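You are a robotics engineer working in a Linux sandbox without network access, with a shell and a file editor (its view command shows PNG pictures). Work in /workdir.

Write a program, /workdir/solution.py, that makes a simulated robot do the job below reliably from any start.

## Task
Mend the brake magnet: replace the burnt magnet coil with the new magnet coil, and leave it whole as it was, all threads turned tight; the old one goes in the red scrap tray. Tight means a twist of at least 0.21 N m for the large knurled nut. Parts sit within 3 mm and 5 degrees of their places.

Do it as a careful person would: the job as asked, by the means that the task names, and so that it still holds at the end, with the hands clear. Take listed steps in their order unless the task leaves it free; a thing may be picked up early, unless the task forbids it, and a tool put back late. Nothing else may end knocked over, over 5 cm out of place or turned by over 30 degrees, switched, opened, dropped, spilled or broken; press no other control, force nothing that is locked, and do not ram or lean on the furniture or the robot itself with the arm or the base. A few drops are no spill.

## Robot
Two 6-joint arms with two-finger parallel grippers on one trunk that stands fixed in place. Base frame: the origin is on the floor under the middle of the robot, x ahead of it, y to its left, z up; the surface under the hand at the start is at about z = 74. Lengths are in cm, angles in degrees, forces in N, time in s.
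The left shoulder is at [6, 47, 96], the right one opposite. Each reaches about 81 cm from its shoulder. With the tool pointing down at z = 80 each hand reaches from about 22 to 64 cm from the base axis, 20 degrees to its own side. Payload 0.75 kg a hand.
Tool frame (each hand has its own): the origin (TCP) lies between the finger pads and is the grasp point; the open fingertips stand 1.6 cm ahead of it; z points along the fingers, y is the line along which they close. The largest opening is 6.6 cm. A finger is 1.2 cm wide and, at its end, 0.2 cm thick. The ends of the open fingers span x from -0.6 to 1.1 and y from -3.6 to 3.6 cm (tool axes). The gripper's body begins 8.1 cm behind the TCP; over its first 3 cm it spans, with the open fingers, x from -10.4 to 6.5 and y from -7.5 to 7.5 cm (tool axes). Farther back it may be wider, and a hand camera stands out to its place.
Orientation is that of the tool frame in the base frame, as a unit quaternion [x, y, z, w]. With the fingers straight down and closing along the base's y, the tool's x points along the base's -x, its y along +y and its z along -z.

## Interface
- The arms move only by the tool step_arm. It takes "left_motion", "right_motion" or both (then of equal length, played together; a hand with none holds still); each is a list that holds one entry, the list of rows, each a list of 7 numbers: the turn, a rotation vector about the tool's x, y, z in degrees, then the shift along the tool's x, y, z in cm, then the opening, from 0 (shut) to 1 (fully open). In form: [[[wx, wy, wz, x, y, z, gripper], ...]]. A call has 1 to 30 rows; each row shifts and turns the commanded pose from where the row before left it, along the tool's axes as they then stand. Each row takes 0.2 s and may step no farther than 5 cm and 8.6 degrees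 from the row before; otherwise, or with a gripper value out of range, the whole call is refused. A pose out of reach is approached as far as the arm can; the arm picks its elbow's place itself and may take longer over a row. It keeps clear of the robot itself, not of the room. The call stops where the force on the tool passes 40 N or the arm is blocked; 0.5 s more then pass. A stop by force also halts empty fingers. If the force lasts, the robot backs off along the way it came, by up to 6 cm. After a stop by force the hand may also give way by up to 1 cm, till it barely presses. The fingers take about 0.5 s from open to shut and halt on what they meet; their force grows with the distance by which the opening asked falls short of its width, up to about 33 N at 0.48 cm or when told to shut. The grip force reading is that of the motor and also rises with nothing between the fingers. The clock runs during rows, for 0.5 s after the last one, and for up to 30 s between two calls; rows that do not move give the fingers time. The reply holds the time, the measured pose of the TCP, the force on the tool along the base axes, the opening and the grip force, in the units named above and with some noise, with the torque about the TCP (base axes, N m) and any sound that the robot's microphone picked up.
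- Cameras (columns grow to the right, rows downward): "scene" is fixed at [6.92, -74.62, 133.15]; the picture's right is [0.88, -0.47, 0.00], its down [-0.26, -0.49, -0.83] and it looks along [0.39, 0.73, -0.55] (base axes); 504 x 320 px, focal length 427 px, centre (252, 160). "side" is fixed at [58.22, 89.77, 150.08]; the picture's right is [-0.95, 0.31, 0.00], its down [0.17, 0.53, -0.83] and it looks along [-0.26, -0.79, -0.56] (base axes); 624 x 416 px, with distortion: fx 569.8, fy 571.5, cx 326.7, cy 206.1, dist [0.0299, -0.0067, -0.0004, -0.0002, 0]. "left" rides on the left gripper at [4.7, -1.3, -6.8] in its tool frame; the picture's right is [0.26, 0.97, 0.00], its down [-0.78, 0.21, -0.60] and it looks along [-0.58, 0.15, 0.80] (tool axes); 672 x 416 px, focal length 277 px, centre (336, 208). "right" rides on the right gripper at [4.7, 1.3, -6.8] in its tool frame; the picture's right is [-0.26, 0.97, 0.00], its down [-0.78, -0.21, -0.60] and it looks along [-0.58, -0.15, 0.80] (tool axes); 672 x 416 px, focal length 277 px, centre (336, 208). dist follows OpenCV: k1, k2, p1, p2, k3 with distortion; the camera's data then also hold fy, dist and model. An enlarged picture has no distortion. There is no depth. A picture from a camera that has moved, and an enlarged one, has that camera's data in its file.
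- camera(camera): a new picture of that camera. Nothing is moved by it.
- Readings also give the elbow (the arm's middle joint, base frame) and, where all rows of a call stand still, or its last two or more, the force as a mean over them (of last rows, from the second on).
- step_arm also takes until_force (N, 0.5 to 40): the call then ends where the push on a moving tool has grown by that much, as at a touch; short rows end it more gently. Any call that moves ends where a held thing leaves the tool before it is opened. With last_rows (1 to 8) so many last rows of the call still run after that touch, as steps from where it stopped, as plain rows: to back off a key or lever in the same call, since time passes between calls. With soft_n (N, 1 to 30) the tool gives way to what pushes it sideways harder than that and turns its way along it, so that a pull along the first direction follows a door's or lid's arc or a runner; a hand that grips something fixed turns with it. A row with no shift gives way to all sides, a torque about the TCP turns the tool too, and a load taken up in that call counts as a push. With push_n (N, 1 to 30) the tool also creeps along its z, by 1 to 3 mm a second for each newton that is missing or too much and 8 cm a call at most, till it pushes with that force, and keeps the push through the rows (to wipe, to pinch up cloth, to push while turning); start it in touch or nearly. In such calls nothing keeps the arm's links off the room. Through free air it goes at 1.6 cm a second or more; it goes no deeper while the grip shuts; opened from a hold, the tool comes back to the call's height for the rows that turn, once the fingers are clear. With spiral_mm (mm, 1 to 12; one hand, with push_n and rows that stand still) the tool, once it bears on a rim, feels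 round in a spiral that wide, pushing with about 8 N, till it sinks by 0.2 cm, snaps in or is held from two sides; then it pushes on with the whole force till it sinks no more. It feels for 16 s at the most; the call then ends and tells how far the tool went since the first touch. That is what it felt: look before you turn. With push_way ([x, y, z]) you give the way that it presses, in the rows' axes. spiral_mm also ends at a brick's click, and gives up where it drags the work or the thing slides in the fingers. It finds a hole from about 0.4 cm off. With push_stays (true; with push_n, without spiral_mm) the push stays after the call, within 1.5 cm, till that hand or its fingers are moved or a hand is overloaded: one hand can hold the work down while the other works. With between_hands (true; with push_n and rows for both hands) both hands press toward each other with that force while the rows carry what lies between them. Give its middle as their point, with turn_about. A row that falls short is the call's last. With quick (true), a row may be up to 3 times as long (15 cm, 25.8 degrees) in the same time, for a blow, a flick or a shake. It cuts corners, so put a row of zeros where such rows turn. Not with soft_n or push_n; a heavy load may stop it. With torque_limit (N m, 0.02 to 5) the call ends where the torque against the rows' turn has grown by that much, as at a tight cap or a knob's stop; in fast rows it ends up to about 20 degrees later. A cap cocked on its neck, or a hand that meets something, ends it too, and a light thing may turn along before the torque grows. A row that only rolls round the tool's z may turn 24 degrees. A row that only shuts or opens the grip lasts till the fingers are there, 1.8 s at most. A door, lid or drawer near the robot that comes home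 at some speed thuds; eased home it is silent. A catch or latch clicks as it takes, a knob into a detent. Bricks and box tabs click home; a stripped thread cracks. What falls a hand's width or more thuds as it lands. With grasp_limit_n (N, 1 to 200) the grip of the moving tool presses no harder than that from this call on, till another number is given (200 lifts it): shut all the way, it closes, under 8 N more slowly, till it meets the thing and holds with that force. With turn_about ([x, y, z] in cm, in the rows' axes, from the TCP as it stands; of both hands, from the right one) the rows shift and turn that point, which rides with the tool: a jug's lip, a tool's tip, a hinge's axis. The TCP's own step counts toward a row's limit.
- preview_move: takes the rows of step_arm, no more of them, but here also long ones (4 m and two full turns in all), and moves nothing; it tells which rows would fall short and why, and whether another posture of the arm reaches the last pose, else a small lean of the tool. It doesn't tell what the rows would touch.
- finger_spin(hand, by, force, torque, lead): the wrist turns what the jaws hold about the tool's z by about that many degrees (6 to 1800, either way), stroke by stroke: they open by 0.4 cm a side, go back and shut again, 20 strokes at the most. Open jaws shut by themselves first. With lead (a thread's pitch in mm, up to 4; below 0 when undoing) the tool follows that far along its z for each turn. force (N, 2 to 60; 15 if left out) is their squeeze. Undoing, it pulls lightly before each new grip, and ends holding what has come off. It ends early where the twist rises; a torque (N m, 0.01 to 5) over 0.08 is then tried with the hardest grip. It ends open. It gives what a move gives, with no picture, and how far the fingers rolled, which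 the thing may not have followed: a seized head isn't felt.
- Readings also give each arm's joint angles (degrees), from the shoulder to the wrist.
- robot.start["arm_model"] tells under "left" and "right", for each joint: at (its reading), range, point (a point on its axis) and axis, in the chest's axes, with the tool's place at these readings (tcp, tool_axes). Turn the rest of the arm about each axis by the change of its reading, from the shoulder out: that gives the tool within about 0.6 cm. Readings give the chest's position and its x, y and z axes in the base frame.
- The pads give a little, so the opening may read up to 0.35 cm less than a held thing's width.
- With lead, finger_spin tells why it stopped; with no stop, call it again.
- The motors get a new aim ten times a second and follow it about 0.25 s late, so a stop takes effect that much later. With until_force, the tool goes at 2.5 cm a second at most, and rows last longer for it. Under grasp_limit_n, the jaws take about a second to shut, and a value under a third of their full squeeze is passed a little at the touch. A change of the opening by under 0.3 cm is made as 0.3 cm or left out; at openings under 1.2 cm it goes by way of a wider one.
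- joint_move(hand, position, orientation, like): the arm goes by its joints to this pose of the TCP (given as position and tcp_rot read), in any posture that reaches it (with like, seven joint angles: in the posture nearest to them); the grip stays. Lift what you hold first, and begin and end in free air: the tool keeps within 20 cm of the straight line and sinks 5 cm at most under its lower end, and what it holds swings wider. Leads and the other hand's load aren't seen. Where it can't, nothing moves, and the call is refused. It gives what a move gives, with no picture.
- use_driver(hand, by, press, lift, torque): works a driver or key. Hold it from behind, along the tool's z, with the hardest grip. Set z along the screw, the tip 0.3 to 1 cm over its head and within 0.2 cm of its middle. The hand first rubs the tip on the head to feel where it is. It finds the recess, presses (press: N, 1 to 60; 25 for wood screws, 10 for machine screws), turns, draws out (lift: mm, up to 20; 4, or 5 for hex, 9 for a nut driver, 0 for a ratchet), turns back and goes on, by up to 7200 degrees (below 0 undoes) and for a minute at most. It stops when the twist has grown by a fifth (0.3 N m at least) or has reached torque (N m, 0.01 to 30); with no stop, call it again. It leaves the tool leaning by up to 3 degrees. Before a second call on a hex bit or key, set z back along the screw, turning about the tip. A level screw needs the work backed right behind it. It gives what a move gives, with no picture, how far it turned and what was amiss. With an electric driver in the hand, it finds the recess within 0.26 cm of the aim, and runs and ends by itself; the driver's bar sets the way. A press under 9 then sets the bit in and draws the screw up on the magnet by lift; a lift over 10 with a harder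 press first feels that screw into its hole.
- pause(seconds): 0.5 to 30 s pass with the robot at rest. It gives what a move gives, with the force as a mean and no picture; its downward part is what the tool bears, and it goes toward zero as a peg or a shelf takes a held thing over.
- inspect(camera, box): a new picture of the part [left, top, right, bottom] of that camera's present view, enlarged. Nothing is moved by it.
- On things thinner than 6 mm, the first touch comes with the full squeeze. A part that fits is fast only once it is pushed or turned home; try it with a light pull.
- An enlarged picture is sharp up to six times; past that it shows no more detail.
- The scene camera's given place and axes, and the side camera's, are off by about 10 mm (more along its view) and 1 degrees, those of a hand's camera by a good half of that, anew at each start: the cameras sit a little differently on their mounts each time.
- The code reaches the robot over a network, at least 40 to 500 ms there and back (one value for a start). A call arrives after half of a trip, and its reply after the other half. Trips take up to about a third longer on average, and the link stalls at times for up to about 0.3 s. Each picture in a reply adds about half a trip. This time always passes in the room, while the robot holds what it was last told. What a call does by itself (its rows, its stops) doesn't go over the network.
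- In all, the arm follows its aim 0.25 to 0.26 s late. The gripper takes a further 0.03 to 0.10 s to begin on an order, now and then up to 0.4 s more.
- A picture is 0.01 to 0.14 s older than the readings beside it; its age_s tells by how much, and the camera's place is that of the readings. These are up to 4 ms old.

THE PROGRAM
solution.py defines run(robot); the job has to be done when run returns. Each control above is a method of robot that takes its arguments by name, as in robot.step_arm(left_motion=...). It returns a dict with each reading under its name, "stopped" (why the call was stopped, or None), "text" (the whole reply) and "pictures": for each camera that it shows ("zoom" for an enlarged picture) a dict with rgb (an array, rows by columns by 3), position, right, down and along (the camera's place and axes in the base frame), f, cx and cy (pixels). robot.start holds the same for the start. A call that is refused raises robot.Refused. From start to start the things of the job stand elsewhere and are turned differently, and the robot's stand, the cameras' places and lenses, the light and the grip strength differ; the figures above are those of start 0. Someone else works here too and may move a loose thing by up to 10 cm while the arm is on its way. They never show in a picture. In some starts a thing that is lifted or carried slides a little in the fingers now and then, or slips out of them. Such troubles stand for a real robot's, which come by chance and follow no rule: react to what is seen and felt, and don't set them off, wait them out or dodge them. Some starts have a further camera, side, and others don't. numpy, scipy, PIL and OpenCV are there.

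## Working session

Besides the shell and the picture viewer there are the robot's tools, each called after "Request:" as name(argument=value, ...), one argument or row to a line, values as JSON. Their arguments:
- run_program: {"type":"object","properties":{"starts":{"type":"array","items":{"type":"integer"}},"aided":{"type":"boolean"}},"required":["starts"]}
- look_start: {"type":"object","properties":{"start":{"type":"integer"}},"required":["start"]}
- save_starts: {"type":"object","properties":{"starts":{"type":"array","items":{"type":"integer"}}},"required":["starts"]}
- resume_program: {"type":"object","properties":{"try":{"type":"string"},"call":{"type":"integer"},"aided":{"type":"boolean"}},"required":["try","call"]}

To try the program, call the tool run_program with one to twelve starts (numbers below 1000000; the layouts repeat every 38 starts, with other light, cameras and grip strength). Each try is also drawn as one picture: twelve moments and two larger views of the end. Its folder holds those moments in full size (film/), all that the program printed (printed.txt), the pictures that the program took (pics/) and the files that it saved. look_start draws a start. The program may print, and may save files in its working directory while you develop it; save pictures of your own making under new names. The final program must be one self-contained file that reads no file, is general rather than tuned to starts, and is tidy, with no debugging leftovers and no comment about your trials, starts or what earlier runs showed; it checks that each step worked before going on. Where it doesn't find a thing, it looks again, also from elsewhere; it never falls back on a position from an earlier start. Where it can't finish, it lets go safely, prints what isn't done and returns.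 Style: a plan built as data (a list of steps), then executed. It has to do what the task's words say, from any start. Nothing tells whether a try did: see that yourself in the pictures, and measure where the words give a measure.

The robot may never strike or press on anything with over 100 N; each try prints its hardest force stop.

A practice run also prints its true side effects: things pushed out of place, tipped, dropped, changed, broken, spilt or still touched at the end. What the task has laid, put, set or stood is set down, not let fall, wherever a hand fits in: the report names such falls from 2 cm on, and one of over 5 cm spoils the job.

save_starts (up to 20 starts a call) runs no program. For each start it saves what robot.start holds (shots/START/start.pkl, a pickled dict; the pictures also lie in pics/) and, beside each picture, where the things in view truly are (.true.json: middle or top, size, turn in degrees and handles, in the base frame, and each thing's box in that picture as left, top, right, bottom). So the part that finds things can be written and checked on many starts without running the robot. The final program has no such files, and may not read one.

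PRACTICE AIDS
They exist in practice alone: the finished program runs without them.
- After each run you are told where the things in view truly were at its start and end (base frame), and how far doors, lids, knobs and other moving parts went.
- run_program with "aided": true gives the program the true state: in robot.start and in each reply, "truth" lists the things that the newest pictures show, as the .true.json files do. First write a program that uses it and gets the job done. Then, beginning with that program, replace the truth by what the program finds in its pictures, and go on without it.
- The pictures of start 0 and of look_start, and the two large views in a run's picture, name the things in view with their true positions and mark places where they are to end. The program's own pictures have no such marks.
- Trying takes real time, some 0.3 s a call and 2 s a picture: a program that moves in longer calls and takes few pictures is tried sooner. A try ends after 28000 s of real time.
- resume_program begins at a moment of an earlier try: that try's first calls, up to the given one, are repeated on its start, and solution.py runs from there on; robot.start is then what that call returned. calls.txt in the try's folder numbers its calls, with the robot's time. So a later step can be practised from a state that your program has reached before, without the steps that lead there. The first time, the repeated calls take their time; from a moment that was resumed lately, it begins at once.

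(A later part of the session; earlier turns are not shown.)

```bash
cd /workdir && ls && wc -l src/*.py && cat src/a_base.py src/b_parts.py
```

```text
__pycache__
build.sh
d1.pkl
d11.pkl
d2.pkl
d27.pkl
d34.pkl
d4.pkl
d9.pkl
e0.py
e1.py
e2.py
e3.py
e4.py
e5.py
ed.py
exlib.py
exp
fit0.py
jl.py
kin.py
lib.py
m2.py
mont.py
ov.py
pics
pr.sh
rec_017_start3.pkl
rec_018_start0.pkl
rp.py
runs
shots
solution.py
src
src_023
start0
t1.py
t10.py
t11.py
t12.py
t13.py
t14.py
t2.py
t22.py
t23.py
t24.py
t25.py
t26.py
t27.py
t28.py
t29.py
t3.py
t30.py
t31.py
t32.py
t33.py
t34.py
t35.py
t4.py
t5.py
t6.py
t7.py
t8.py
t9.py
tab.py
v
   92 src/a_base.py
  178 src/b_parts.py
  157 src/c_vision.py
  273 src/d_arm.py
  196 src/e_view.py
  191 src/f_scene.py
  106 src/g_plan.py
  258 src/h_work.py
   84 src/y_dev.py
 1535 total
"""Mend the brake magnet: nut off, yoke plate off, coils swapped, plate and nut back on.

The arm's readings are a few degrees off, so every grasp and every fit is steered by the hand
camera: edge models of the parts are fitted to its pictures, which also calibrates the arm.
Lengths are in cm and angles in radians unless a name or a call says degrees.
"""
from contextlib import suppress
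from dataclasses import dataclass, replace
from itertools import accumulate, compress, product

import cv2
import numpy as np
from numpy.linalg import inv, norm
from scipy import ndimage
from scipy.spatial.transform import Rotation

DEG = np.pi / 180
BENCH_Z = 74.0
FULL_OPENING = 6.6
TIP = 1.6  # the fingertips stand this far ahead of the TCP


class Trouble(Exception):
    """A step could not be done, or its check failed; it is worth another try."""


class Missing(Exception):
    """A thing could not be found from anywhere."""


# ---------------------------------------------------------------- geometry

def pose(position=(0, 0, 0), turn=(0, 0, 0)):
    """A 4 x 4 pose from a position and a rotation vector or matrix."""
    m = np.eye(4)
    turn = np.array(turn, float)
    m[:3, :3] = turn if turn.ndim == 2 else cv2.Rodrigues(turn)[0]
    m[:3, 3] = position
    return m


def upright(x, y, z, yaw=0.0):
    return pose((x, y, z), (0, 0, yaw))


def spun(m, angle):
    return m @ pose(turn=(0, 0, angle))


def lifted(m, height):
    return pose((0, 0, height)) @ m


def axes_pose(position, columns):
    u, _, v = np.linalg.svd(np.array(columns, float).T)
    return pose(position, u @ v)


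def moved(m, points):
    return np.asarray(points, float) @ m[:3, :3].T + m[:3, 3]


def turn_of(m):
    return Rotation.from_matrix(m[:3, :3]).as_rotvec()


def yaw_of(m):
    return np.arctan2(m[1, 0], m[0, 0])


def tilt_of(m):
    return np.arccos(np.clip(m[2, 2], -1, 1))


def wrap(angle):
    return (angle + np.pi) % (2 * np.pi) - np.pi


def heading(angle):
    return np.array([np.cos(angle), np.sin(angle)])


def tool_pose(position, yaw, lean=0.0):
    """Fingers down, closing across the heading yaw, and leaning out along it."""
    return upright(*position, yaw) @ pose(turn=(0, np.pi - lean, 0))


def half_leaning(tool):
    """The tool turned about halfway toward pointing straight down."""
    return pose(tool[:3, 3], pose(turn=np.cross(tool[:3, 2], (0, 0, -0.55)))[:3, :3] @ tool[:3, :3])


# ---------------------------------------------------------------- shapes of the parts

class Box:
    def __init__(self, x, y, z):
        self.low, self.high = np.array([x, y, z], float).T

    def outline(self, eye):
        for k in range(3):
            for i in (self.low, self.high):
                for j in (self.low, self.high):
                    a = np.roll([self.low[k], i[(k + 1) % 3], j[(k + 2) % 3]], k)
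                    yield line(a, a + np.eye(3)[k] * (self.high - self.low))

    def span(self, start, way):
        """Where rays enter and leave the body."""
        a, b = (self.low + 0.02 - start) / way, (self.high - 0.02 - start) / way
        return np.minimum(a, b).max(1), np.maximum(a, b).min(1)


class Cylinder:
    def __init__(self, radius, z, x=0.0):
        self.radius, self.z, self.centre = radius, z, np.array([x, 0.0])

    def outline(self, eye):
        for z in self.z:
            yield circle(self.centre, self.radius, z)
        away = eye[:2] - self.centre
        if norm(away) > self.radius:
            for side in (-1, 1):
                angle = np.arctan2(away[1], away[0]) + side * np.arccos(self.radius / norm(away))
                foot = self.centre + self.radius * heading(angle)
                yield line([*foot, self.z[0]], [*foot, self.z[1]])

    def span(self, start, way):
        off = start[:, :2] - self.centre
        a, b = (way[:, :2] ** 2).sum(1), (off * way[:, :2]).sum(1)
        root = np.sqrt(b * b - a * ((off ** 2).sum(1) - (self.radius - 0.02) ** 2))
        ends = (np.add(self.z, (0.02, -0.02))[:, None] - start[:, 2]) / way[:, 2]
        return np.maximum((-b - root) / a, ends.min(0)), np.minimum((root - b) / a, ends.max(0))


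class Marks:
    """Edges that hide nothing, such as the rim of a bore."""

    def __init__(self, *curves):
        self.curves = curves

    def outline(self, eye):
        return self.curves

    def span(self, start, way):
        return np.ones(len(start)), np.zeros(len(start))


def line(a, b, spacing=0.2):
    """Points along an edge, each with the edge's direction."""
    a, way = np.array(a, float), np.subtract(b, a)
    count = max(1, round(norm(way) / spacing))
    points = a + np.outer(np.arange(count) + 0.5, way / count)
    return np.c_[points, np.tile(way / norm(way), (count, 1))]


def circle(centre, radius, z):
    count = int(20 + 16 * radius)
    c, s = heading(np.arange(count) * 2 * np.pi / count)
    return np.c_[centre[0] + radius * c, centre[1] + radius * s, z + 0 * c, -s, c, 0 * c]


def rim(radius, z, x=0.0):
    return Marks(circle((x, 0), radius, z))


def finger_edges(opening):
    """The outlines of both fingertips in the tool frame."""
    edges = (((-0.17, 0.01, 1.45), (-1.19, 0.30, -1.4)), ((0.90, 0.29, 1.38), (1.34, 1.25, -0.8)),
             ((0.0, 0.0, TIP), (0.73, 0.0, TIP)))
    return [Marks(*(line(*(np.add(ends, (0, opening / 2, 0)) * (1, side, 1)), spacing=0.1)
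                    for ends in edges for side in (-1, 1)))]


def both_sides(points, opening=0.0):
    return np.array([np.add(points, (0, opening / 2, 0)) * (1, side, 1) for side in (-1, 1)])


# Points round one side of the hand, in the tool frame; those of a finger count y from its pad.
FINGER_IN_VIEW = [(-0.2, -0.08, 1.7), (0.95, -0.08, 1.7), (0.95, 0.3, 1.7), (1.6, 1.6, -1.4),
                  (2.4, 3.2, -3.0), (2.4, 0.4, -3.0), (-2.3, 0.5, -4.4), (0.0, 9.0, -3.0)]
FINGER = [(-0.15, 0.2, TIP), (0.9, 0.2, TIP), (-0.7, 0.9, 0.1), (1.2, 0.9, 0.1), (-1.2, 1.6, -1.4), (1.5, 1.6, -1.4),
          (-2.3, 3.2, -3.5), (2.4, 3.2, -3.0), (-2.3, 0.5, -3.5), (2.4, 0.5, -3.0)]
PALM = [(5.5, 1.5, -6.3), (6.5, 1.5, -8.1), (3, 7.5, -8.1), (-3.5, 7.5, -8.1), (0, 2, -7), (-7, 2.5, -10),
        (-10.4, 2.5, -8.3), (-12, 2.5, -11), (4, 4, -14), (-4, 4, -14), (4, 4, -21), (-4, 4, -21)]


# ---------------------------------------------------------------- the things of the job

@dataclass(frozen=True)
class Pinch:
    """A way to grip a part: a point of it, the point of the tool that is brought there, and the width."""
    point: tuple
    pad: tuple
    width: float
    by_ends: bool = False

    @property
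    def opening(self):
        return min(self.width + 1.7, FULL_OPENING)

    def hold(self, yaw, lean):
        """The part's pose in the tool frame."""
        across = pose(self.point, (np.pi / 2 * self.by_ends, 0, 0))
        return pose(self.pad) @ inv(across @ tool_pose((0, 0, 0), yaw, lean))


@dataclass(frozen=True, eq=False)
class Part:
    """Its origin lies at its underside, on the stud's axis; x points to the dowel pin."""
    name: str
    shapes: list
    middle: tuple
    size: float  # the radius of the patch that it makes from above
    rings: tuple  # (radius, height, colour) of circles on its surface
    round: bool = False
    two_sided: bool = False  # the same either way up
    rests: tuple = (0,)  # tilts in degrees at which it can lie on a level top
    seat: float = 0.0  # its height on the frame
    weight: float = 0.0  # N
    pinches: tuple = ()  # the first is the one for work at the frame
    play: tuple = (0,)  # degrees by which the hand may be turned from the frame's x when it sits there
    most_lean: float = 25 * DEG  # of the hand that draws it along the stud

    def points(self, at):
        """Points along its edges."""
        return moved(at, np.vstack([edge for shape in self.shapes for edge in shape.outline(np.zeros(3))])[:, :3])

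    def resting(self, tilt):
        """Its pose on a level top, with its middle over the top's origin; the tilt is in degrees."""
        tilted = pose(turn=(0, tilt * DEG, 0))
        return pose((-moved(tilted, self.middle)[0], 0, -self.points(tilted)[:, 2].min())) @ tilted


# Colours are the mean and the spread of log(R/G), log(B/G) and log(G), counted from those of the bench.
BARE = ((0, 0, 0), (0.11, 0.08, 0.6))
IRON = ((0.09, -0.13, -0.1), (0.08, 0.06, 0.5))
STEEL = ((0.25, -0.26, 0.05), (0.12, 0.12, 0.45))
BRASS = ((0.46, -1.1, 0.1), (0.2, 0.35, 0.7))
RED = ((1.03, -0.27, -0.3), (0.3, 0.25, 0.7))
WHITE = ((0.23, -0.28, 0.7), (0.18, 0.18, 0.35))
COPPER = ((0.85, -0.75, -0.4), (0.3, 0.3, 0.7))
SCORCHED = ((0.36, -0.34, -0.6), (0.16, 0.16, 0.5))
CHARRED = ((0.31, -0.23, -1.1), (0.1, 0.1, 0.5))

ANY_TURN = tuple(range(0, 360, 15))
STUD_TOP, PITCH, TRAY_FLOOR = 9.5, 0.15, 0.4

FRAME = Part("magnet frame",
             [Box((-5.5, 5.5), (-6.47, 6.47), (0, 2.2)), Box((3.45, 4.85), (-2.25, 2.25), (2.2, 7.35)),
              Cylinder(0.9, (2.2, 7.05)), Cylinder(0.5, (7.38, 9.42))],
             middle=(0, 0, 2.2), size=5.6, rings=((3.2, 2.2, IRON),))
TRAY = Part("scrap tray", [Box((-6.2, 6.2), (-7.2, 7.2), (0, 0.06)), Box((-6.5, 6.5), (-7.5, 7.5), (2.94, 3))],
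            middle=(0, 0, 1.5), size=6.8, rings=((4.2, 3, RED),))
NUT = Part("knurled nut", [Cylinder(0.94, (0, 0.87)), Cylinder(1.57, (0.87, 2.01)), rim(0.5, 0), rim(0.5, 2.01)],
           middle=(0, 0, 1.3), size=1.6, rings=((1.25, 2.01, BRASS), (1.57, 1.44, BRASS), (1.25, 0.87, BRASS)),
           round=True, rests=(0, 54, 90, 180), seat=8.41, weight=0.8, play=ANY_TURN, most_lean=5 * DEG,
           pinches=(Pinch((0, 0, 2.1), (0, 0, 0), 3.05), Pinch((0, 0, 1.44), (0.3, 0, 0.8), 3.05),
                    Pinch((0, 0, 1.44), (0.5, 0, 1.25), 3.05), Pinch((0, 0, 1.0), (0.3, 0, 1.0), 1.95, by_ends=True)))
PLATE = Part("yoke plate", [Box((-2.19, 5.29), (-2, 2), (0, 1.03)), rim(0.54, 1.03), rim(0.32, 1.03, x=4.1)],
             middle=(1.55, 0, 0.515), size=2.8, rings=((1.5, 1.03, STEEL),), seat=7.38, weight=2.4,
             pinches=(Pinch((0.8, 0, 0.28), (0.6, 0, TIP), 3.95), Pinch((2.6, 0, 0.45), (0.4, 0, TIP), 3.95)))
NEW_COIL = Part("new coil", [Cylinder(2.59, (0, 0.3)), Cylinder(2.42, (0.3, 4.72)), Cylinder(2.59, (4.72, 5.02)),
                             rim(1.01, 0), rim(1.01, 5.02)],
                middle=(0, 0, 2.51), size=2.9,
                rings=((2, 5.02, WHITE), (2, 0, WHITE), (2.42, 1.2, COPPER), (2.42, 3.8, COPPER)),
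                round=True, two_sided=True, rests=(0, 90), seat=2.2, weight=5.0, play=(-25, 0, 25, 155, 180, 205),
                pinches=(Pinch((0, 0, 4.3), (0, 0, 0), 5.0), Pinch((0, 0, 2.51), (0.3, 0, 2.0), 4.95, by_ends=True)))
BURNT_COIL = replace(NEW_COIL, name="burnt coil",
                     rings=((2, 5.02, SCORCHED), (2, 0, SCORCHED), (2.42, 1.2, CHARRED), (2.42, 3.8, CHARRED)))
```

```bash
cd /workdir && cat src/c_vision.py
```

```text
# ---------------------------------------------------------------- fitting shapes to a picture

class Picture:
    """A pinhole picture. Poses of things are given in its camera's frame."""

    def __init__(self, data):
        self.rgb, self.f = np.asarray(data["rgb"]), data["f"]
        self.centre = np.array([data["cx"], data["cy"]]) - 0.5
        self.size = np.array(self.rgb.shape[1::-1])
        self.camera = axes_pose(data["position"], [data[k] for k in ("right", "down", "along")])
        self.covered = np.zeros(self.rgb.shape[:2], np.uint8)
        self.log = cv2.GaussianBlur(np.log(self.rgb.astype(np.float32) + 25), (0, 0), 0.9)
        self.edge_maps = {}

    def project(self, points):
        return points[..., :2] / np.maximum(points[..., 2:], 0.3) * self.f + self.centre

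    def shows(self, pixels, margin=4):
        inside = ((pixels > margin) & (pixels < self.size - 1 - margin)).all(-1)
        column, row = np.clip(pixels, 0, self.size - 1).astype(int).T
        return inside & (self.covered[row, column] == 0)

    def cover(self, points):
        hull = cv2.convexHull(self.project(points).round().astype(np.int32))
        cv2.fillConvexPoly(self.covered, hull, 1)

    def colours(self, pixels):
        """log(R/G), log(B/G) and log(G) at some pixels."""
        column, row = np.clip(pixels + 0.5, 0, self.size - 1).astype(int).T
        return np.log(np.exp(self.log[row, column]) - 20) @ np.array([[1, 0, 0], [-1, -1, 1], [0, 1, 0]])

    def edge_map(self, blur):
        """For eight directions, how surely an edge that faces that way passes each pixel."""
        if not self.edge_maps:
            gx, gy = (weighted(cv2.Sobel(self.log, -1, i, 1 - i, scale=1 / 8)) for i in (1, 0))
            xx, xy, yy = (cv2.blur((a * b).sum(2), (3, 3)) for a, b in ((gx, gx), (gx, gy), (gy, gy)))
            maps = []
            for c, s in heading(np.arange(8) * np.pi / 8).T.tolist():
                across = np.sqrt(np.maximum(c * c * xx + 2 * c * s * xy + s * s * yy, 0))
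                along = np.sqrt(np.maximum(xx + yy - across ** 2, 0))
                excess = np.maximum(across - 2 * along, 0)
                maps.append(excess / (excess + 0.012))
            self.edge_maps[0] = np.array(maps)
        if blur not in self.edge_maps:
            self.edge_maps[blur] = np.array([cv2.GaussianBlur(m, (0, 0), blur) for m in self.edge_maps[0]])
        return self.edge_maps[blur]

    def nearest_edges(self, pixels, normals, reach):
        """Offset along each normal to the nearest clear edge, and how clear that edge is."""
        steps = np.arange(-reach - 1, reach + 2)
        profile = 0
        for shift in range(-2, 3):
            start = pixels + shift * normals[:, ::-1] * (-1, 1)
            grid = (start[:, None] + steps[:, None] * normals[:, None]).astype(np.float32)
            profile = profile + cv2.remap(self.log, grid, None, cv2.INTER_LINEAR,
                                          borderMode=cv2.BORDER_REPLICATE) / 5
        slope = norm(weighted((profile[:, 2:] - profile[:, :-2]) / 2), axis=2)
        before, at, after = slope[:, :-2], slope[:, 1:-1], slope[:, 2:]
        steps = steps[2:-2]
        merit = ((at >= before) & (at > after)) * np.minimum(at, 0.05) * np.exp(-1.4 * (steps / reach) ** 2)
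        best = np.arange(len(pixels)), merit.argmax(1)
        fine = (before - after)[best] / np.minimum(2 * (before - 2 * at + after)[best], -1e-9)
        clarity = (merit[best] > 0) * np.clip((at[best] - 0.007) / 0.02, 0, 1)
        return steps[best[1]] + np.clip(fine, -0.5, 0.5), clarity


def weighted(gradient):
    """Colour steps count for more than steps in brightness, which shadows make too."""
    return gradient - 0.42 * gradient.mean(-1, keepdims=True)


def visible_edges(picture, place, bodies, others=()):
    """Edge points in view: (points, pixels, normals).

    bodies are (shapes, pose) in the frame that place takes to the camera's; others are
    (shapes, pose) in the camera's frame and only hide things.
    """
    edges = []
    for shapes, at in bodies:
        eye = inv(place @ at)[:3, 3]
        own = np.vstack([curve for shape in shapes for curve in shape.outline(eye)])
        edges.append(np.c_[moved(at, own[:, :3]), own[:, 3:] @ at[:3, :3].T])
    points, ways = np.hsplit(np.vstack(edges), 2)
    seen = moved(place, points)
    pixels = picture.project(seen)
    along = picture.project(moved(place, points + 0.01 * ways)) - pixels
    length = norm(along, axis=1)
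    keep = (seen[:, 2] > 1) & picture.shows(pixels) & (length * seen[:, 2] > 0.003 * picture.f)
    with np.errstate(all="ignore"):
        for shapes, at in [(shapes, place @ at) for shapes, at in bodies] + list(others):
            start = moved(inv(at), seen)
            for shape in shapes:
                enter, leave = shape.span(start, inv(at)[:3, 3] - start)
                keep &= ~((enter < leave) & (leave > 0) & (enter < 1))
    return points[keep], pixels[keep], along[keep, ::-1] * (-1, 1) / length[keep, None]


class Fit:
    """Fits the pose place(x) of some bodies to a picture, x being normal with a given spread."""

    def __init__(self, picture, place, covariance, bodies, others=()):
        self.picture, self.place, self.bodies, self.others = picture, place, bodies, others
        self.root = np.linalg.cholesky(covariance)
        self.count = len(covariance)
        self.x, self.covariance = np.zeros(self.count), covariance
        self.match, self.points = 0.0, 0  # the share of the edges that were found, and how many were sought

    def linearise(self, z):
        points, pixels, normals = visible_edges(self.picture, self.place(self.root @ z), self.bodies, self.others)
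        nudged = [self.picture.project(moved(self.place(self.root @ (z + step)), points))
                  for step in 1e-3 * np.eye(self.count)]
        return pixels, normals, np.stack([(p - pixels) / 1e-3 for p in nudged], -1)

    def guesses(self):
        """Rough fits, the best first, from an annealed random search: (score, z)."""
        pixels, normals, motion = self.linearise(np.zeros(self.count))
        if len(pixels) < 20:
            return []
        pixels, normals, motion = (a[::len(pixels) // 150 + 1] for a in (pixels, normals, motion))
        facing = np.round(np.arctan2(normals[:, 1], normals[:, 0]) * 8 / np.pi).astype(int) % 8
        flat = motion.reshape(-1, self.count)
        random = np.random.default_rng(0)
        z = random.normal(size=(3000, self.count))
        for blur in (5, 5, 2.5, 2.5, 1, 1):
            at = np.clip(pixels + (z @ flat.T).reshape(len(z), -1, 2) + 0.5, 0, self.picture.size - 1).astype(int)
            score = self.picture.edge_map(blur)[facing, at[..., 1], at[..., 0]].mean(1) - 0.002 * (z * z).sum(1)
            order = np.argsort(-score)[:30]
            best = list(zip(score[order], z[order]))
            spread = np.linalg.cholesky(inv(flat.T @ flat / len(pixels) / blur ** 2 + 4 * np.eye(self.count)))
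            steps = 0.6 * random.normal(size=(900, self.count)) @ spread.T
            z = np.vstack([z[order], np.repeat(z[order], 30, 0) + steps])
        return best

    def refine(self, z):
        for reach in (6, 4, 3, 3):
            pixels, normals, motion = self.linearise(z)
            if len(pixels) < 20:
                return
            slope = np.einsum("nc,nck->nk", normals, motion)
            offset, clarity = self.picture.nearest_edges(pixels, normals, reach)
            step = np.zeros(self.count)
            for width in np.geomspace(reach / 2, 0.8, 5):
                weight = clarity / (1 + ((slope @ step - offset) / width) ** 2) ** 2 / 2
                information = slope.T @ (weight[:, None] * slope) + np.eye(self.count)
                step = np.linalg.solve(information, slope.T @ (weight * offset) - z)
            z = z + step
        match = np.mean(clarity * (abs(slope @ step - offset) < 0.9)) - 0.003 * max(0, z @ z - 20)
        if match > self.match:
            self.x, self.match, self.points = self.root @ z, match, len(pixels)
            self.covariance = self.root @ inv(information) @ self.root.T

    def solve(self):
        for _, z in self.guesses()[:30:15] + [(0, np.zeros(self.count))]:
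            self.refine(z)
        return self
```

```bash
cd /workdir && cat src/d_arm.py
```

```text
# ---------------------------------------------------------------- one arm with its camera

JOINTS = [0, 1, 3, 4, 5, 6]  # the third reading is not a joint of this arm
OFFSET_SPREAD = np.array([0.8, 0.7, 1.0, 2.5, 2.5, 2.5]) * DEG  # of true joint angles about the readings
LEAST_ELBOW = 35 * DEG  # a straighter arm follows badly, and reads its friction as a great force
WRIST = (0, 0, -20)  # in the tool frame
STRAIGHT = Rotation.from_euler("y", np.pi / 2)  # the tool in the forearm's frame, with the wrist at rest
EASY_REACH = 57.5  # from the shoulder to the wrist
MOST_TWIST = 155 * DEG
BARRED = 100  # the effort that stands for a pose that can't be taken
STILL = (0,) * 6
TRAVEL_Z = BENCH_Z + 17  # with the TCP this high, whatever it holds passes over the magnet


class Lead:
    """A Kalman filter that learns how far the command must lead the soft joints.

    Its state is the drift of the command (turn, shift), each joint's sag and each joint's friction.
    """
    DRIFT = np.r_[[0.5 * DEG] * 3, [0.3] * 3]
    GIVE = 0.0022 * DEG  # of a joint, for each N cm of load

    def __init__(self):
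        self.state = np.r_[[0] * 6, 0, -0.7, -0.1, 0, 0, 0, 0.15, 0.85, 0.33, 0.12, 0.18, 0.1] * DEG
        spread = np.r_[0.1, 0.4, 0.3, 0.2, 0.2, 0.2, 0.1, 0.2, 0.1, 0.1, 0.1, 0.1] * DEG
        self.covariance = np.diag(np.r_[self.DRIFT, spread] ** 2)

    def predict(self, chain, way, weight):
        """The lead at a posture that the joints reach going the given ways."""
        tool, axes, pivots = chain
        self.spread = inv(np.c_[axes, np.cross(axes, (40, 0, 90) - pivots)].T)
        self.terms, self.way = np.c_[self.spread, np.eye(6), np.diag(way)], way
        return self.terms @ self.state + self.GIVE * weight * np.cross(axes, tool[:3, 3] - pivots)[:, 2]

    def correct(self, miss):
        """Learns from how far the joints fell short with the lead last predicted."""
        self.covariance += np.diag(np.r_[0.1 * self.DRIFT, [0.04 * DEG] * 6, [0] * 6] ** 2)
        noise = self.spread @ np.diag(0.3 * self.DRIFT) ** 2 @ self.spread.T
        noise += np.diag(np.where(self.way == 0, 10 * DEG, 0.14 * DEG) ** 2)
        gain = self.covariance @ self.terms.T @ inv(self.terms @ self.covariance @ self.terms.T + noise)
        self.state += gain @ np.clip(miss, -2.5 * DEG, 2.5 * DEG)
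        self.covariance -= gain @ self.terms @ self.covariance

    def restart(self):
        self.state[:6] = 0
        self.covariance[:6, :6] += np.diag(self.DRIFT ** 2)


class Arm:
    def __init__(self, robot, name, both):
        self.robot, self.name, self.both = robot, name, both
        start, model = robot.start, robot.start["arm_model"][name]
        chest = axes_pose(start["chest position"], start["chest axes"])
        self.zero = np.array(model["at"])[JOINTS] * DEG
        self.pivots = moved(chest, np.array(model["point"])[JOINTS])
        axes = np.array(model["axis"])[JOINTS] @ chest[:3, :3].T
        self.axes = axes / norm(axes, axis=1, keepdims=True)
        self.screws = np.array([np.r_[np.c_[np.cross(np.eye(3), axis), np.cross(pivot, axis)], np.zeros((1, 4))]
                                for axis, pivot in zip(self.axes, self.pivots)])
        self.zero_tool = chest @ axes_pose(model["tcp"], model["tool_axes"])
        self.shoulder = self.pivots[1]
        self.side = np.sign(self.shoulder[1])
        self.offsets, self.offsets_covariance = np.zeros(6), np.diag(OFFSET_SPREAD ** 2)
        self.lead = Lead()
        self.grip = 1.0
        self.held = self.pinch = self.hold = None  # a part, how it is gripped, and its pose in the tool frame
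        self.bench_colour = None
        self.read(start)
        self.command = self.forward(self.joints)
        self.first_picture = Picture(start["pictures"][name])
        self.mount = self.find_mount(self.first_picture)  # the camera in the tool frame

    # ------------------------------------------------------------ kinematics

    def links(self, joints):
        """How far each link has moved from where the arm's model has it."""
        angles = (joints - self.zero)[:, None, None]
        turns = np.eye(4) + np.sin(angles) * self.screws + (1 - np.cos(angles)) * (self.screws @ self.screws)
        return list(accumulate(turns, np.matmul))

    def forward(self, joints):
        return self.links(joints)[-1] @ self.zero_tool

    def chain(self, joints):
        """The tool's pose, and the joints' axes and pivots."""
        links = np.array(self.links(joints))
        axes, pivots = (np.einsum("nij,nj->ni", links[:, :3, :3], own) for own in (self.axes, self.pivots))
        return links[-1] @ self.zero_tool, axes, pivots + links[:, :3, 3]

    def shortfall(self, goal, joints, lever, point=(0, 0, 0)):
        """The way left to a goal and its Jacobian, a turn counting as a shift at the end of a lever."""
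        m, axes, pivots = self.chain(joints)
        return (np.r_[lever * turn_of(goal @ inv(m)), moved(goal, point) - moved(m, point)],
                np.c_[lever * axes, np.cross(axes, moved(m, point) - pivots)].T)

    def inverse(self, goal, joints):
        """The readings at which the tool is truly at the goal; beyond reach it leans out to it."""
        joints = joints.copy()
        for _ in range(60):
            error, jacobian = self.shortfall(goal, joints + self.offsets, 4, self.point)
            step = np.linalg.solve(jacobian.T @ jacobian + 0.05 * np.eye(6), jacobian.T @ error)
            if joints[2] <= LEAST_ELBOW and joints[2] + step[2] < LEAST_ELBOW:
                step = np.linalg.lstsq(jacobian * (1, 1, 0, 1, 1, 1), error, rcond=1e-4)[0]
            joints += step * min(1, 0.3 / (abs(step).max() + 1e-12))
            joints[2] = max(joints[2], LEAST_ELBOW)
            if abs(step).max() < 1e-5:
                break
        return joints

    def posture(self, tools):
        """The wrist's distance from the shoulder at some tool poses, and the angles that lead to the hand.

        These are the forearm's bearing and slope, and the wrist's roll, bend and twist.
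        """
        reach = tools[..., :3, 3] + tools[..., :3, :3] @ WRIST - self.shoulder
        (x, y, z), stretch = reach.T, norm(reach, axis=-1)
        upper, fore = norm(np.diff(self.pivots[[1, 2, 4]], axis=0), axis=1)
        slope = np.arccos(np.minimum((fore ** 2 + stretch ** 2 - upper ** 2) / (2 * fore * stretch), 1))
        forearm = np.stack([np.arctan2(y, x), slope - np.arcsin(z / stretch)], -1)
        wrist = Rotation.from_euler("ZY", forearm).inv() * Rotation.from_matrix(tools[..., :3, :3]) * STRAIGHT.inv()
        return stretch, np.concatenate([forearm, wrist.as_euler("XYX")], -1)

    def strain(self, tools, rise):
        """How ill some tool poses suit the arm, which has to rise from them too."""
        stretch, angles = self.posture(tools)
        roll, bend, twist = abs(angles.T[2:])
        stretch = np.maximum(stretch, self.posture(lifted(tools, rise))[0])
        lean = np.arccos(np.clip(-tools[:, 2, 2], -1, 1))
        barred = (roll > 75 * DEG) | (bend < 25 * DEG) | (bend > 120 * DEG) | (twist > MOST_TWIST)
        return (1.5 * np.maximum(stretch - EASY_REACH, 0) ** 2 + (lean / (12 * DEG)) ** 1.5 + twist / (60 * DEG)
                + BARRED * barred)

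    def bearing(self, place):
        x, y = place[:2] - self.shoulder[:2]
        return np.arctan2(y, x)

    @property
    def twist(self):
        """How far the hand is rolled from facing away from the shoulder."""
        return self.posture(self.tool)[1][-1]

    def read(self, reply):
        """Takes the joint readings, which are rounded, and betters them by the tool's pose."""
        measured = pose(reply[self.name + "_position"], Rotation.from_quat(reply[self.name + "_tcp_rot"]).as_matrix())
        joints = np.array(reply[self.name + "_joint angles"])[JOINTS] * DEG
        error, jacobian = self.shortfall(measured, joints, 10)
        self.joints = joints + np.linalg.solve(jacobian.T @ jacobian + 10 * np.eye(6), jacobian.T @ error)
        self.opening = reply[self.name + "_gripper_width"]
        self.pull = -reply[self.name + "_force"][2]
        self.torque = -measured[:3, 2] @ reply[self.name + "_ft_torque"]  # against tightening

    @property
    def tool(self):
        """Where the tool truly is, as far as the pictures have told."""
        return self.forward(self.joints + self.offsets)

    @property
    def point(self):
        """The point of the tool that is steered: the underside of what it holds, else between the pads."""
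        return self.hold[:3, 3] if self.held else (0, 0, 1)

    @property
    def loaded(self):
        """Whether what it took is still between the fingers."""
        return bool(self.held) and self.opening > self.pinch.width / 2

    def grips(self, pinch):
        return self.grip == 0 and abs(self.opening - pinch.width) < 0.6

    # ------------------------------------------------------------ motion

    def play(self, rows, **options):
        """Runs rows at the present grip; tells why they were stopped, if they were."""
        rows = [[*map(float, row), self.grip] for row in rows]
        for first in range(0, len(rows), 30):
            reply = self.robot.step_arm(**{self.name + "_motion": [rows[first:first + 30]]}, **options)
            self.read(reply)
            if reply["stopped"]:
                for arm in self.both:
                    arm.restart(reply)
                return reply["stopped"]
        if "out of reach" in reply["text"]:
            self.restart(reply)
        return None

    def restart(self, reply):
        """A stop makes the measured pose the commanded one."""
        self.read(reply)
        self.command = self.forward(self.joints)
        self.lead.restart()

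    def go(self, *goals, pace=2.5, learn=True):
        """Moves straight through true poses; learn tells that nothing is touched on the way."""
        rows, wanted = [], self.joints
        for goal in goals:
            before, wanted = wanted, self.inverse(goal, wanted)
            way = np.sign(wanted - before) * (abs(wanted - before) > 0.03 * DEG)
            ordered = wanted + self.lead.predict(self.chain(wanted), way, self.held.weight if self.held else 0)
            step, self.command = inv(self.command) @ self.forward(ordered), self.forward(ordered)
            turn, shift = turn_of(step), step[:3, 3]
            straightening = min(before[2], 60 * DEG) - wanted[2]
            count = int(max(norm(shift) / pace, norm(turn) / (8 * DEG), straightening / (4 * DEG))) + 1
            rows += [np.r_[turn / DEG, moved(pose(turn=-turn * k / count), shift)] / count for k in range(count)]
        stopped = self.play(rows + [STILL])
        if stopped:
            raise Trouble(stopped.split(";")[0])
        if learn:
            self.lead.correct(wanted - self.joints)

    def settle(self, goal, within, slack=0.1, tries=6):
        """Corrects until the tool is near its goal, with some more slack in height; returns the miss."""
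        best = self.forward(self.inverse(goal, self.joints) + self.offsets)
        for _ in range(tries):
            miss = moved(self.tool, self.point) - moved(best, self.point)
            askew = norm(turn_of(best @ inv(self.tool))) > 0.5 * DEG + within / 10
            if norm(miss[:2]) < within and abs(miss[2]) < within + slack and not askew:
                break
            self.go(goal)
        return moved(self.tool, self.point) - moved(goal, self.point)

    def travel(self, goal):
        """Up, across and down, turning the hand the way round that its wrist allows."""
        start = self.tool
        up, over = (lifted(m, max(0, TRAVEL_Z - m[2, 3])) for m in (start, goal))
        angles = self.posture(np.array([up, over]))[1].mean(0)
        turn = Rotation.from_euler("ZY", angles[:2]) * Rotation.from_euler("XYX", angles[2:]) * STRAIGHT
        middle = pose((up[:3, 3] + over[:3, 3]) / 2, turn.as_matrix())
        way = [middle, over, goal] if goal[2, 3] < TRAVEL_Z else [middle, goal]
        self.grip = 0.0 if self.held else 1.0
        self.go(*([up] + way if start[2, 3] < TRAVEL_Z else way), pace=3.5)

    def set_opening(self, width):
        self.grip = min(1.0, width / FULL_OPENING)
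        self.play([STILL] * 2)

    def roll(self, angle, opening, rise=0.0, **options):
        """Sets the opening, backs off by rise and turns the tool about its own axis; a positive angle tightens."""
        rows = [STILL] * 2 * (self.grip != opening / FULL_OPENING) + [(0, 0, 0, 0, 0, -rise)] * (rise > 0)
        self.grip, self.command = opening / FULL_OPENING, self.command @ pose((0, 0, -rise), (0, 0, angle))
        count = int(abs(angle) / (23 * DEG)) + 1
        return self.play(rows + [(0, 0, angle / count / DEG, 0, 0, 0)] * count, **options)

    # ------------------------------------------------------------ sight

    def find_mount(self, picture):
        """Finds how the camera sits on the hand from the outlines of the fingers."""
        fingers = [(finger_edges(self.opening), np.eye(4))]
        spread = np.diag(np.r_[[0.45] * 3, [0.5 * DEG] * 3] ** 2)
        given = inv(self.tool) @ picture.camera
        fits = [Fit(picture, lambda x, ahead=ahead: inv(given @ pose(x[:3] + (0, 0, ahead), x[3:])),
                    spread, fingers).solve() for ahead in np.linspace(-2.4, 2.4, 9)]
        best = max(fits, key=lambda fit: fit.match)
        return inv(best.place(best.x))

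    def look(self, around=None):
        """A picture from the hand; enlarged on the given points of the base frame, if any."""
        if around is None:
            data = self.robot.camera(camera=self.name)["pictures"][self.name]
        else:
            size = self.first_picture.size
            pixels = self.first_picture.project(moved(inv(self.tool @ self.mount), around))
            low, high = np.clip([pixels.min(0) - 15, pixels.max(0) + 15], 0, size)
            half = np.clip(((high - low) / size).max(), 0.4, 1) * size / 2
            middle = np.clip((low + high) / 2, half, size - half)
            box = np.r_[middle - half, middle + half].round().astype(int).tolist()
            data = self.robot.inspect(camera=self.name, box=box)["pictures"]["zoom"]
        picture = Picture(data)
        for finger in both_sides(FINGER_IN_VIEW, self.opening):
            picture.cover(moved(inv(self.mount), finger))
        return View(self, picture)
```

```bash
cd /workdir && cat src/e_view.py
```

```text
# ---------------------------------------------------------------- finding things on the bench

CELL = 0.5
GRID = np.stack(np.mgrid[8:80:CELL, -60:60:CELL], -1)
LEVELS = np.arange(0, 30, CELL)
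SURE, LIKELY = 0.55, 0.4  # shares of a part's edges that must be found: anywhere, or where it is expected


def mean_around(values, inner, outer):
    """For each cell of a map, the mean over a ring round it."""
    distance = np.hypot(*np.mgrid[-12:12.1:CELL, -12:12.1:CELL])
    ring = (distance >= inner) & (distance < outer)
    return cv2.filter2D(values.astype(float), -1, ring / max(ring.sum(), 1))


class View:
    """A hand camera's picture, with the arm's posture at the time."""

    def __init__(self, arm, picture):
        self.arm, self.picture, self.joints = arm, picture, arm.joints
        self.hiding = [(arm.held.shapes, inv(arm.mount) @ arm.hold)] if arm.held else []
        if arm.bench_colour is None:
            pixels, shown = self.level(0)
            colours = picture.colours(pixels[shown & (abs(GRID - (40, 0)) < (14, 45)).all(-1).ravel()])
            blueness = colours[:, 1] - colours[:, 0]
            arm.bench_colour = np.median(colours[blueness > np.percentile(blueness, 90) - 0.15], 0)

    def camera(self, change=0):
        return self.arm.forward(self.joints + self.arm.offsets + change) @ self.arm.mount

    def along(self, point, z, change=0):
        """Where the line of sight to a point is at the height z, were the arm's offsets changed."""
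        camera = self.camera(change)
        way = camera[:3, :3] @ moved(inv(self.camera()), point)
        return camera[:3, 3] + way * (z - camera[2, 3]) / way[2]

    def level(self, height):
        """The pixels of the grid's cells at a height over the bench, and which of them are in view."""
        cells = GRID.reshape(-1, 2)
        points = moved(inv(self.camera()), np.c_[cells, np.full(len(cells), BENCH_Z + height)])
        pixels = self.picture.project(points)
        return pixels, self.picture.shows(pixels) & (points[:, 2] > 1)

    def likeness(self, pixels, colour):
        off = (self.picture.colours(pixels) - self.arm.bench_colour - colour[0]) / colour[1]
        return np.exp(-(off ** 2).sum(1) / 2)

    def from_above(self, colour, height=0.0):
        """A map of where a colour shows, were it at that height."""
        pixels, shown = self.level(height)
        return (shown * self.likeness(pixels, colour)).reshape(GRID.shape[:2])

    def leads(self, part, lift, weight=1.0):
        """Points where the part's top, or a patch of its side's colour, seems to show: (score, point)."""
        (_, top, top_colour), (*_, side_colour) = part.rings[0], part.rings[-1]
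        found = []
        for colour, height, bore in ((top_colour, top, 0.3 * part.round), (side_colour, part.middle[2], 0)):
            likeness = self.from_above(colour, lift + height)
            hole, face, around = (mean_around(likeness, *np.multiply(ring, part.size))
                                  for ring in ((0, bore), (1.4 * bore, 0.85), (1.15, 1.55)))
            score = face * (1 - 0.9 * hole) * (1 - 0.7 * around) * weight
            peaks = (score == ndimage.maximum_filter(score, int(3 * part.size / CELL))) & (score > 0.08)
            found += [(s, self.along((*place, BENCH_Z + lift + height), BENCH_Z + lift + part.middle[2]))
                      for s, place in zip(score[peaks], GRID[peaks])]
        return [(score, point) for score, point in found
                if not any(better > score and norm(point - other) < part.size for better, other in found)]

    def fit_placed(self, stack, near, spread, loose=False, others=(), fresh=False):
        """Fits parts that stand on each other near a pose, and the arm's offsets with them.

        stack lists (part, height). spread is that of the place and of the yaw, and with loose that of the
        height and the tilt too. A fresh pose was read from this very picture, so it follows the offsets.
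        """
        def where(x):
            centre = self.along(middle, middle[2] + x[8], x[:6] * fresh) + (x[6], x[7], 0)
            return pose(centre, x[9:]) @ pose(-middle) @ near

        top, lift = stack[-1]
        middle = moved(near, np.add(top.middle, (0, 0, lift)))
        (shift, turn), (rise, tilt) = spread, spread if loose else (0.04, 0.05 * DEG)
        covariance = np.diag(np.r_[[0.06 * DEG] * 3, [0.15 * DEG] * 3, shift, shift, rise, tilt, tilt, turn] ** 2)
        covariance[:6, :6] += self.arm.offsets_covariance
        others = self.hiding + [(part.shapes, inv(self.camera()) @ at) for part, at in others]
        fit = Fit(self.picture, lambda x: inv(self.camera(x[:6])) @ where(x), covariance,
                  [(part.shapes, pose((0, 0, height))) for part, height in stack], others).solve()
        fit.pose, fit.loose = where(fit.x * np.r_[[1] * 8, [loose] * 3, 1]), loose
        return self.judged(fit, stack[0][0], all if fresh else any)

    def fit_near(self, part, near, pivot, spread):
        """Fits a part near a pose in the camera's frame; spread is along and about the axes of the pivot."""
        fit = Fit(self.picture, lambda x: pivot @ pose(x[:3], x[3:]) @ inv(pivot) @ near,
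                  np.diag(np.square(spread)), [(part.shapes, np.eye(4))]).solve()
        fit.pose = fit.place(fit.x)
        return self.judged(fit, part)

    def judged(self, fit, part, agree=any):
        """Gives a fit its merit: the share of edges found, if enough are in view and the colours agree."""
        place = fit.place(fit.x)
        hiding = [(shapes, place @ at) for shapes, at in fit.bodies] + list(fit.others)
        coloured = []
        for colour in {ring[2] for ring in part.rings}:
            rings = [rim(radius, z) for radius, z, own in part.rings if own == colour]
            pixels = visible_edges(self.picture, place, [(rings, np.eye(4))], hiding)[1]
            if len(pixels) > 12:
                coloured.append(np.percentile(self.likeness(pixels, colour), 70) > 0.12)
        fit.merit = fit.match * min(1, fit.points / 60) * agree(coloured or [True])
        return fit

    def search(self, stack, point, anyhow, others=()):
        """The best fit of a stack of parts in line with a point: standing on the bench, or lying anyhow."""
        (base, _), (top, lift) = stack[0], stack[-1]
        fits = []
        for height, tilt in product((0, 1.5, 7.5), base.rests) if anyhow else [(0, 0)]:
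            for yaw in range(0, 1 if base.round and tilt % 180 == 0 else 360, 30):
                near = upright(0, 0, BENCH_Z + height, yaw * DEG) @ base.resting(tilt)
                middle = moved(near, np.add(top.middle, (0, 0, lift)))
                near = pose(self.along(point, middle[2]) - middle) @ near
                spread = 0.6 + 0.2 * top.size, 10 * DEG
                fits.append(self.fit_placed(stack, near, spread, height > 0, others, fresh=True))
        return max(fits, key=lambda fit: fit.merit - 0.06 * fit.loose)

    def adopt(self, fit):
        """Takes over the arm's offsets from a fit of placed parts; returns their pose."""
        self.arm.offsets, self.arm.offsets_covariance = self.arm.offsets + fit.x[:6], fit.covariance[:6, :6]
        return fit.pose


def relief(things):
    """A map of the heights over the bench of some things, given as (part, pose)."""
    above = np.c_[GRID.reshape(-1, 2), np.full(GRID.size // 2, BENCH_Z + 30)]
    heights = np.zeros(len(above))
    for part, at in things:
        start = moved(inv(at), above)
        way = np.tile(np.array([1e-4, 2e-4, -1]) @ at[:3, :3], (len(start), 1))
        for shape in part.shapes:
            with np.errstate(all="ignore"):
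                enter, leave = shape.span(start, way)
            top = np.where(enter < leave, 30 - enter, 0)
            if part is TRAY:
                top[(abs(start[:, :2]) < shape.high[:2] - 0.8).all(1)] = TRAY_FLOOR
            heights = np.maximum(heights, top)
    return heights.reshape(GRID.shape[:2])


def bare_top(views):
    """A map of where the bench's top shows."""
    bare = np.max([view.from_above(BARE) for view in views], 0) > 0.3
    patches, _ = ndimage.label(ndimage.binary_opening(ndimage.binary_closing(bare), iterations=2))
    sizes = np.bincount(patches.ravel())
    return (patches > 0) & (sizes[patches] > sizes[1:].max(initial=0) / 5)


class Bench:
    """What room there is on the bench, from views that show its bare top."""

    def __init__(self, views, known):
        bare = bare_top(views)
        top = np.zeros(bare.shape, np.uint8)
        cv2.fillConvexPoly(top, cv2.convexHull(cv2.findNonZero(bare.astype(np.uint8))), 1)
        self.inset = ndimage.distance_transform_edt(np.pad(top, 1), CELL)[1:-1, 1:-1]
        bare |= ndimage.distance_transform_edt(relief(known) == 0, CELL) < 2.5
        # Whatever else hides the top is taken to rise steeply from its outline.
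        depth = ndimage.distance_transform_edt(~bare, CELL)
        self.clutter = (2 + 2.7 * depth) * (~bare & (self.inset > 2))
        self.chart(known)

    def chart(self, known):
        """Maps the heights, and the distance from anything in the space over the bench."""
        self.heights = np.maximum(self.clutter, relief(known))
        self.gaps = ndimage.distance_transform_edt(LEVELS >= self.heights[..., None], CELL)

    def cramp(self, tools, opening):
        """How much the open hand lacks of a fair gap to things, at some tool poses."""
        lack = 0
        for points, least, fair in ((both_sides(FINGER, opening), 0.1, 1.5), (both_sides(PALM), 1.2, 4)):
            points = points.reshape(-1, 3) @ tools[:, :3, :3].transpose(0, 2, 1) + tools[:, None, :3, 3]
            cells = ((points - (*GRID[0, 0], BENCH_Z)) / CELL).T
            gap = ndimage.map_coordinates(self.gaps, cells, order=1, mode="nearest").min(0)
            over = (CELL * cells[2] - ndimage.map_coordinates(self.heights, cells[:2], order=0, mode="nearest")).min(0)
            lack = lack + 3 * np.maximum(fair - gap, 0) + (over < least) * (20 + 20 * np.minimum(least - over, 3))
        return lack

    def free_spot(self, arms, near):
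        """A roomy place on the bench within reach of some arms."""
        gap = (self.gaps - 0.4 * LEVELS)[..., LEVELS <= 10].min(-1)
        score = np.minimum(gap, 9) + np.minimum(gap, 4) + 0.4 * np.minimum(self.inset, 9)
        score -= 0.05 * norm(GRID - near, axis=-1)
        for arm in arms:
            distance = norm(GRID - arm.shoulder[:2], axis=-1)
            score -= np.interp(distance, (0, 30, 56, 65, 165), (30, 0, 0, 3.6, 540))
        usable = (gap > 3.5) & (self.inset > 5.5) & (norm(GRID, axis=-1) > 26)
        if not usable.any():
            raise Trouble("there is no free place on the bench")
        return upright(*GRID[usable][score[usable].argmax()], BENCH_Z)
```

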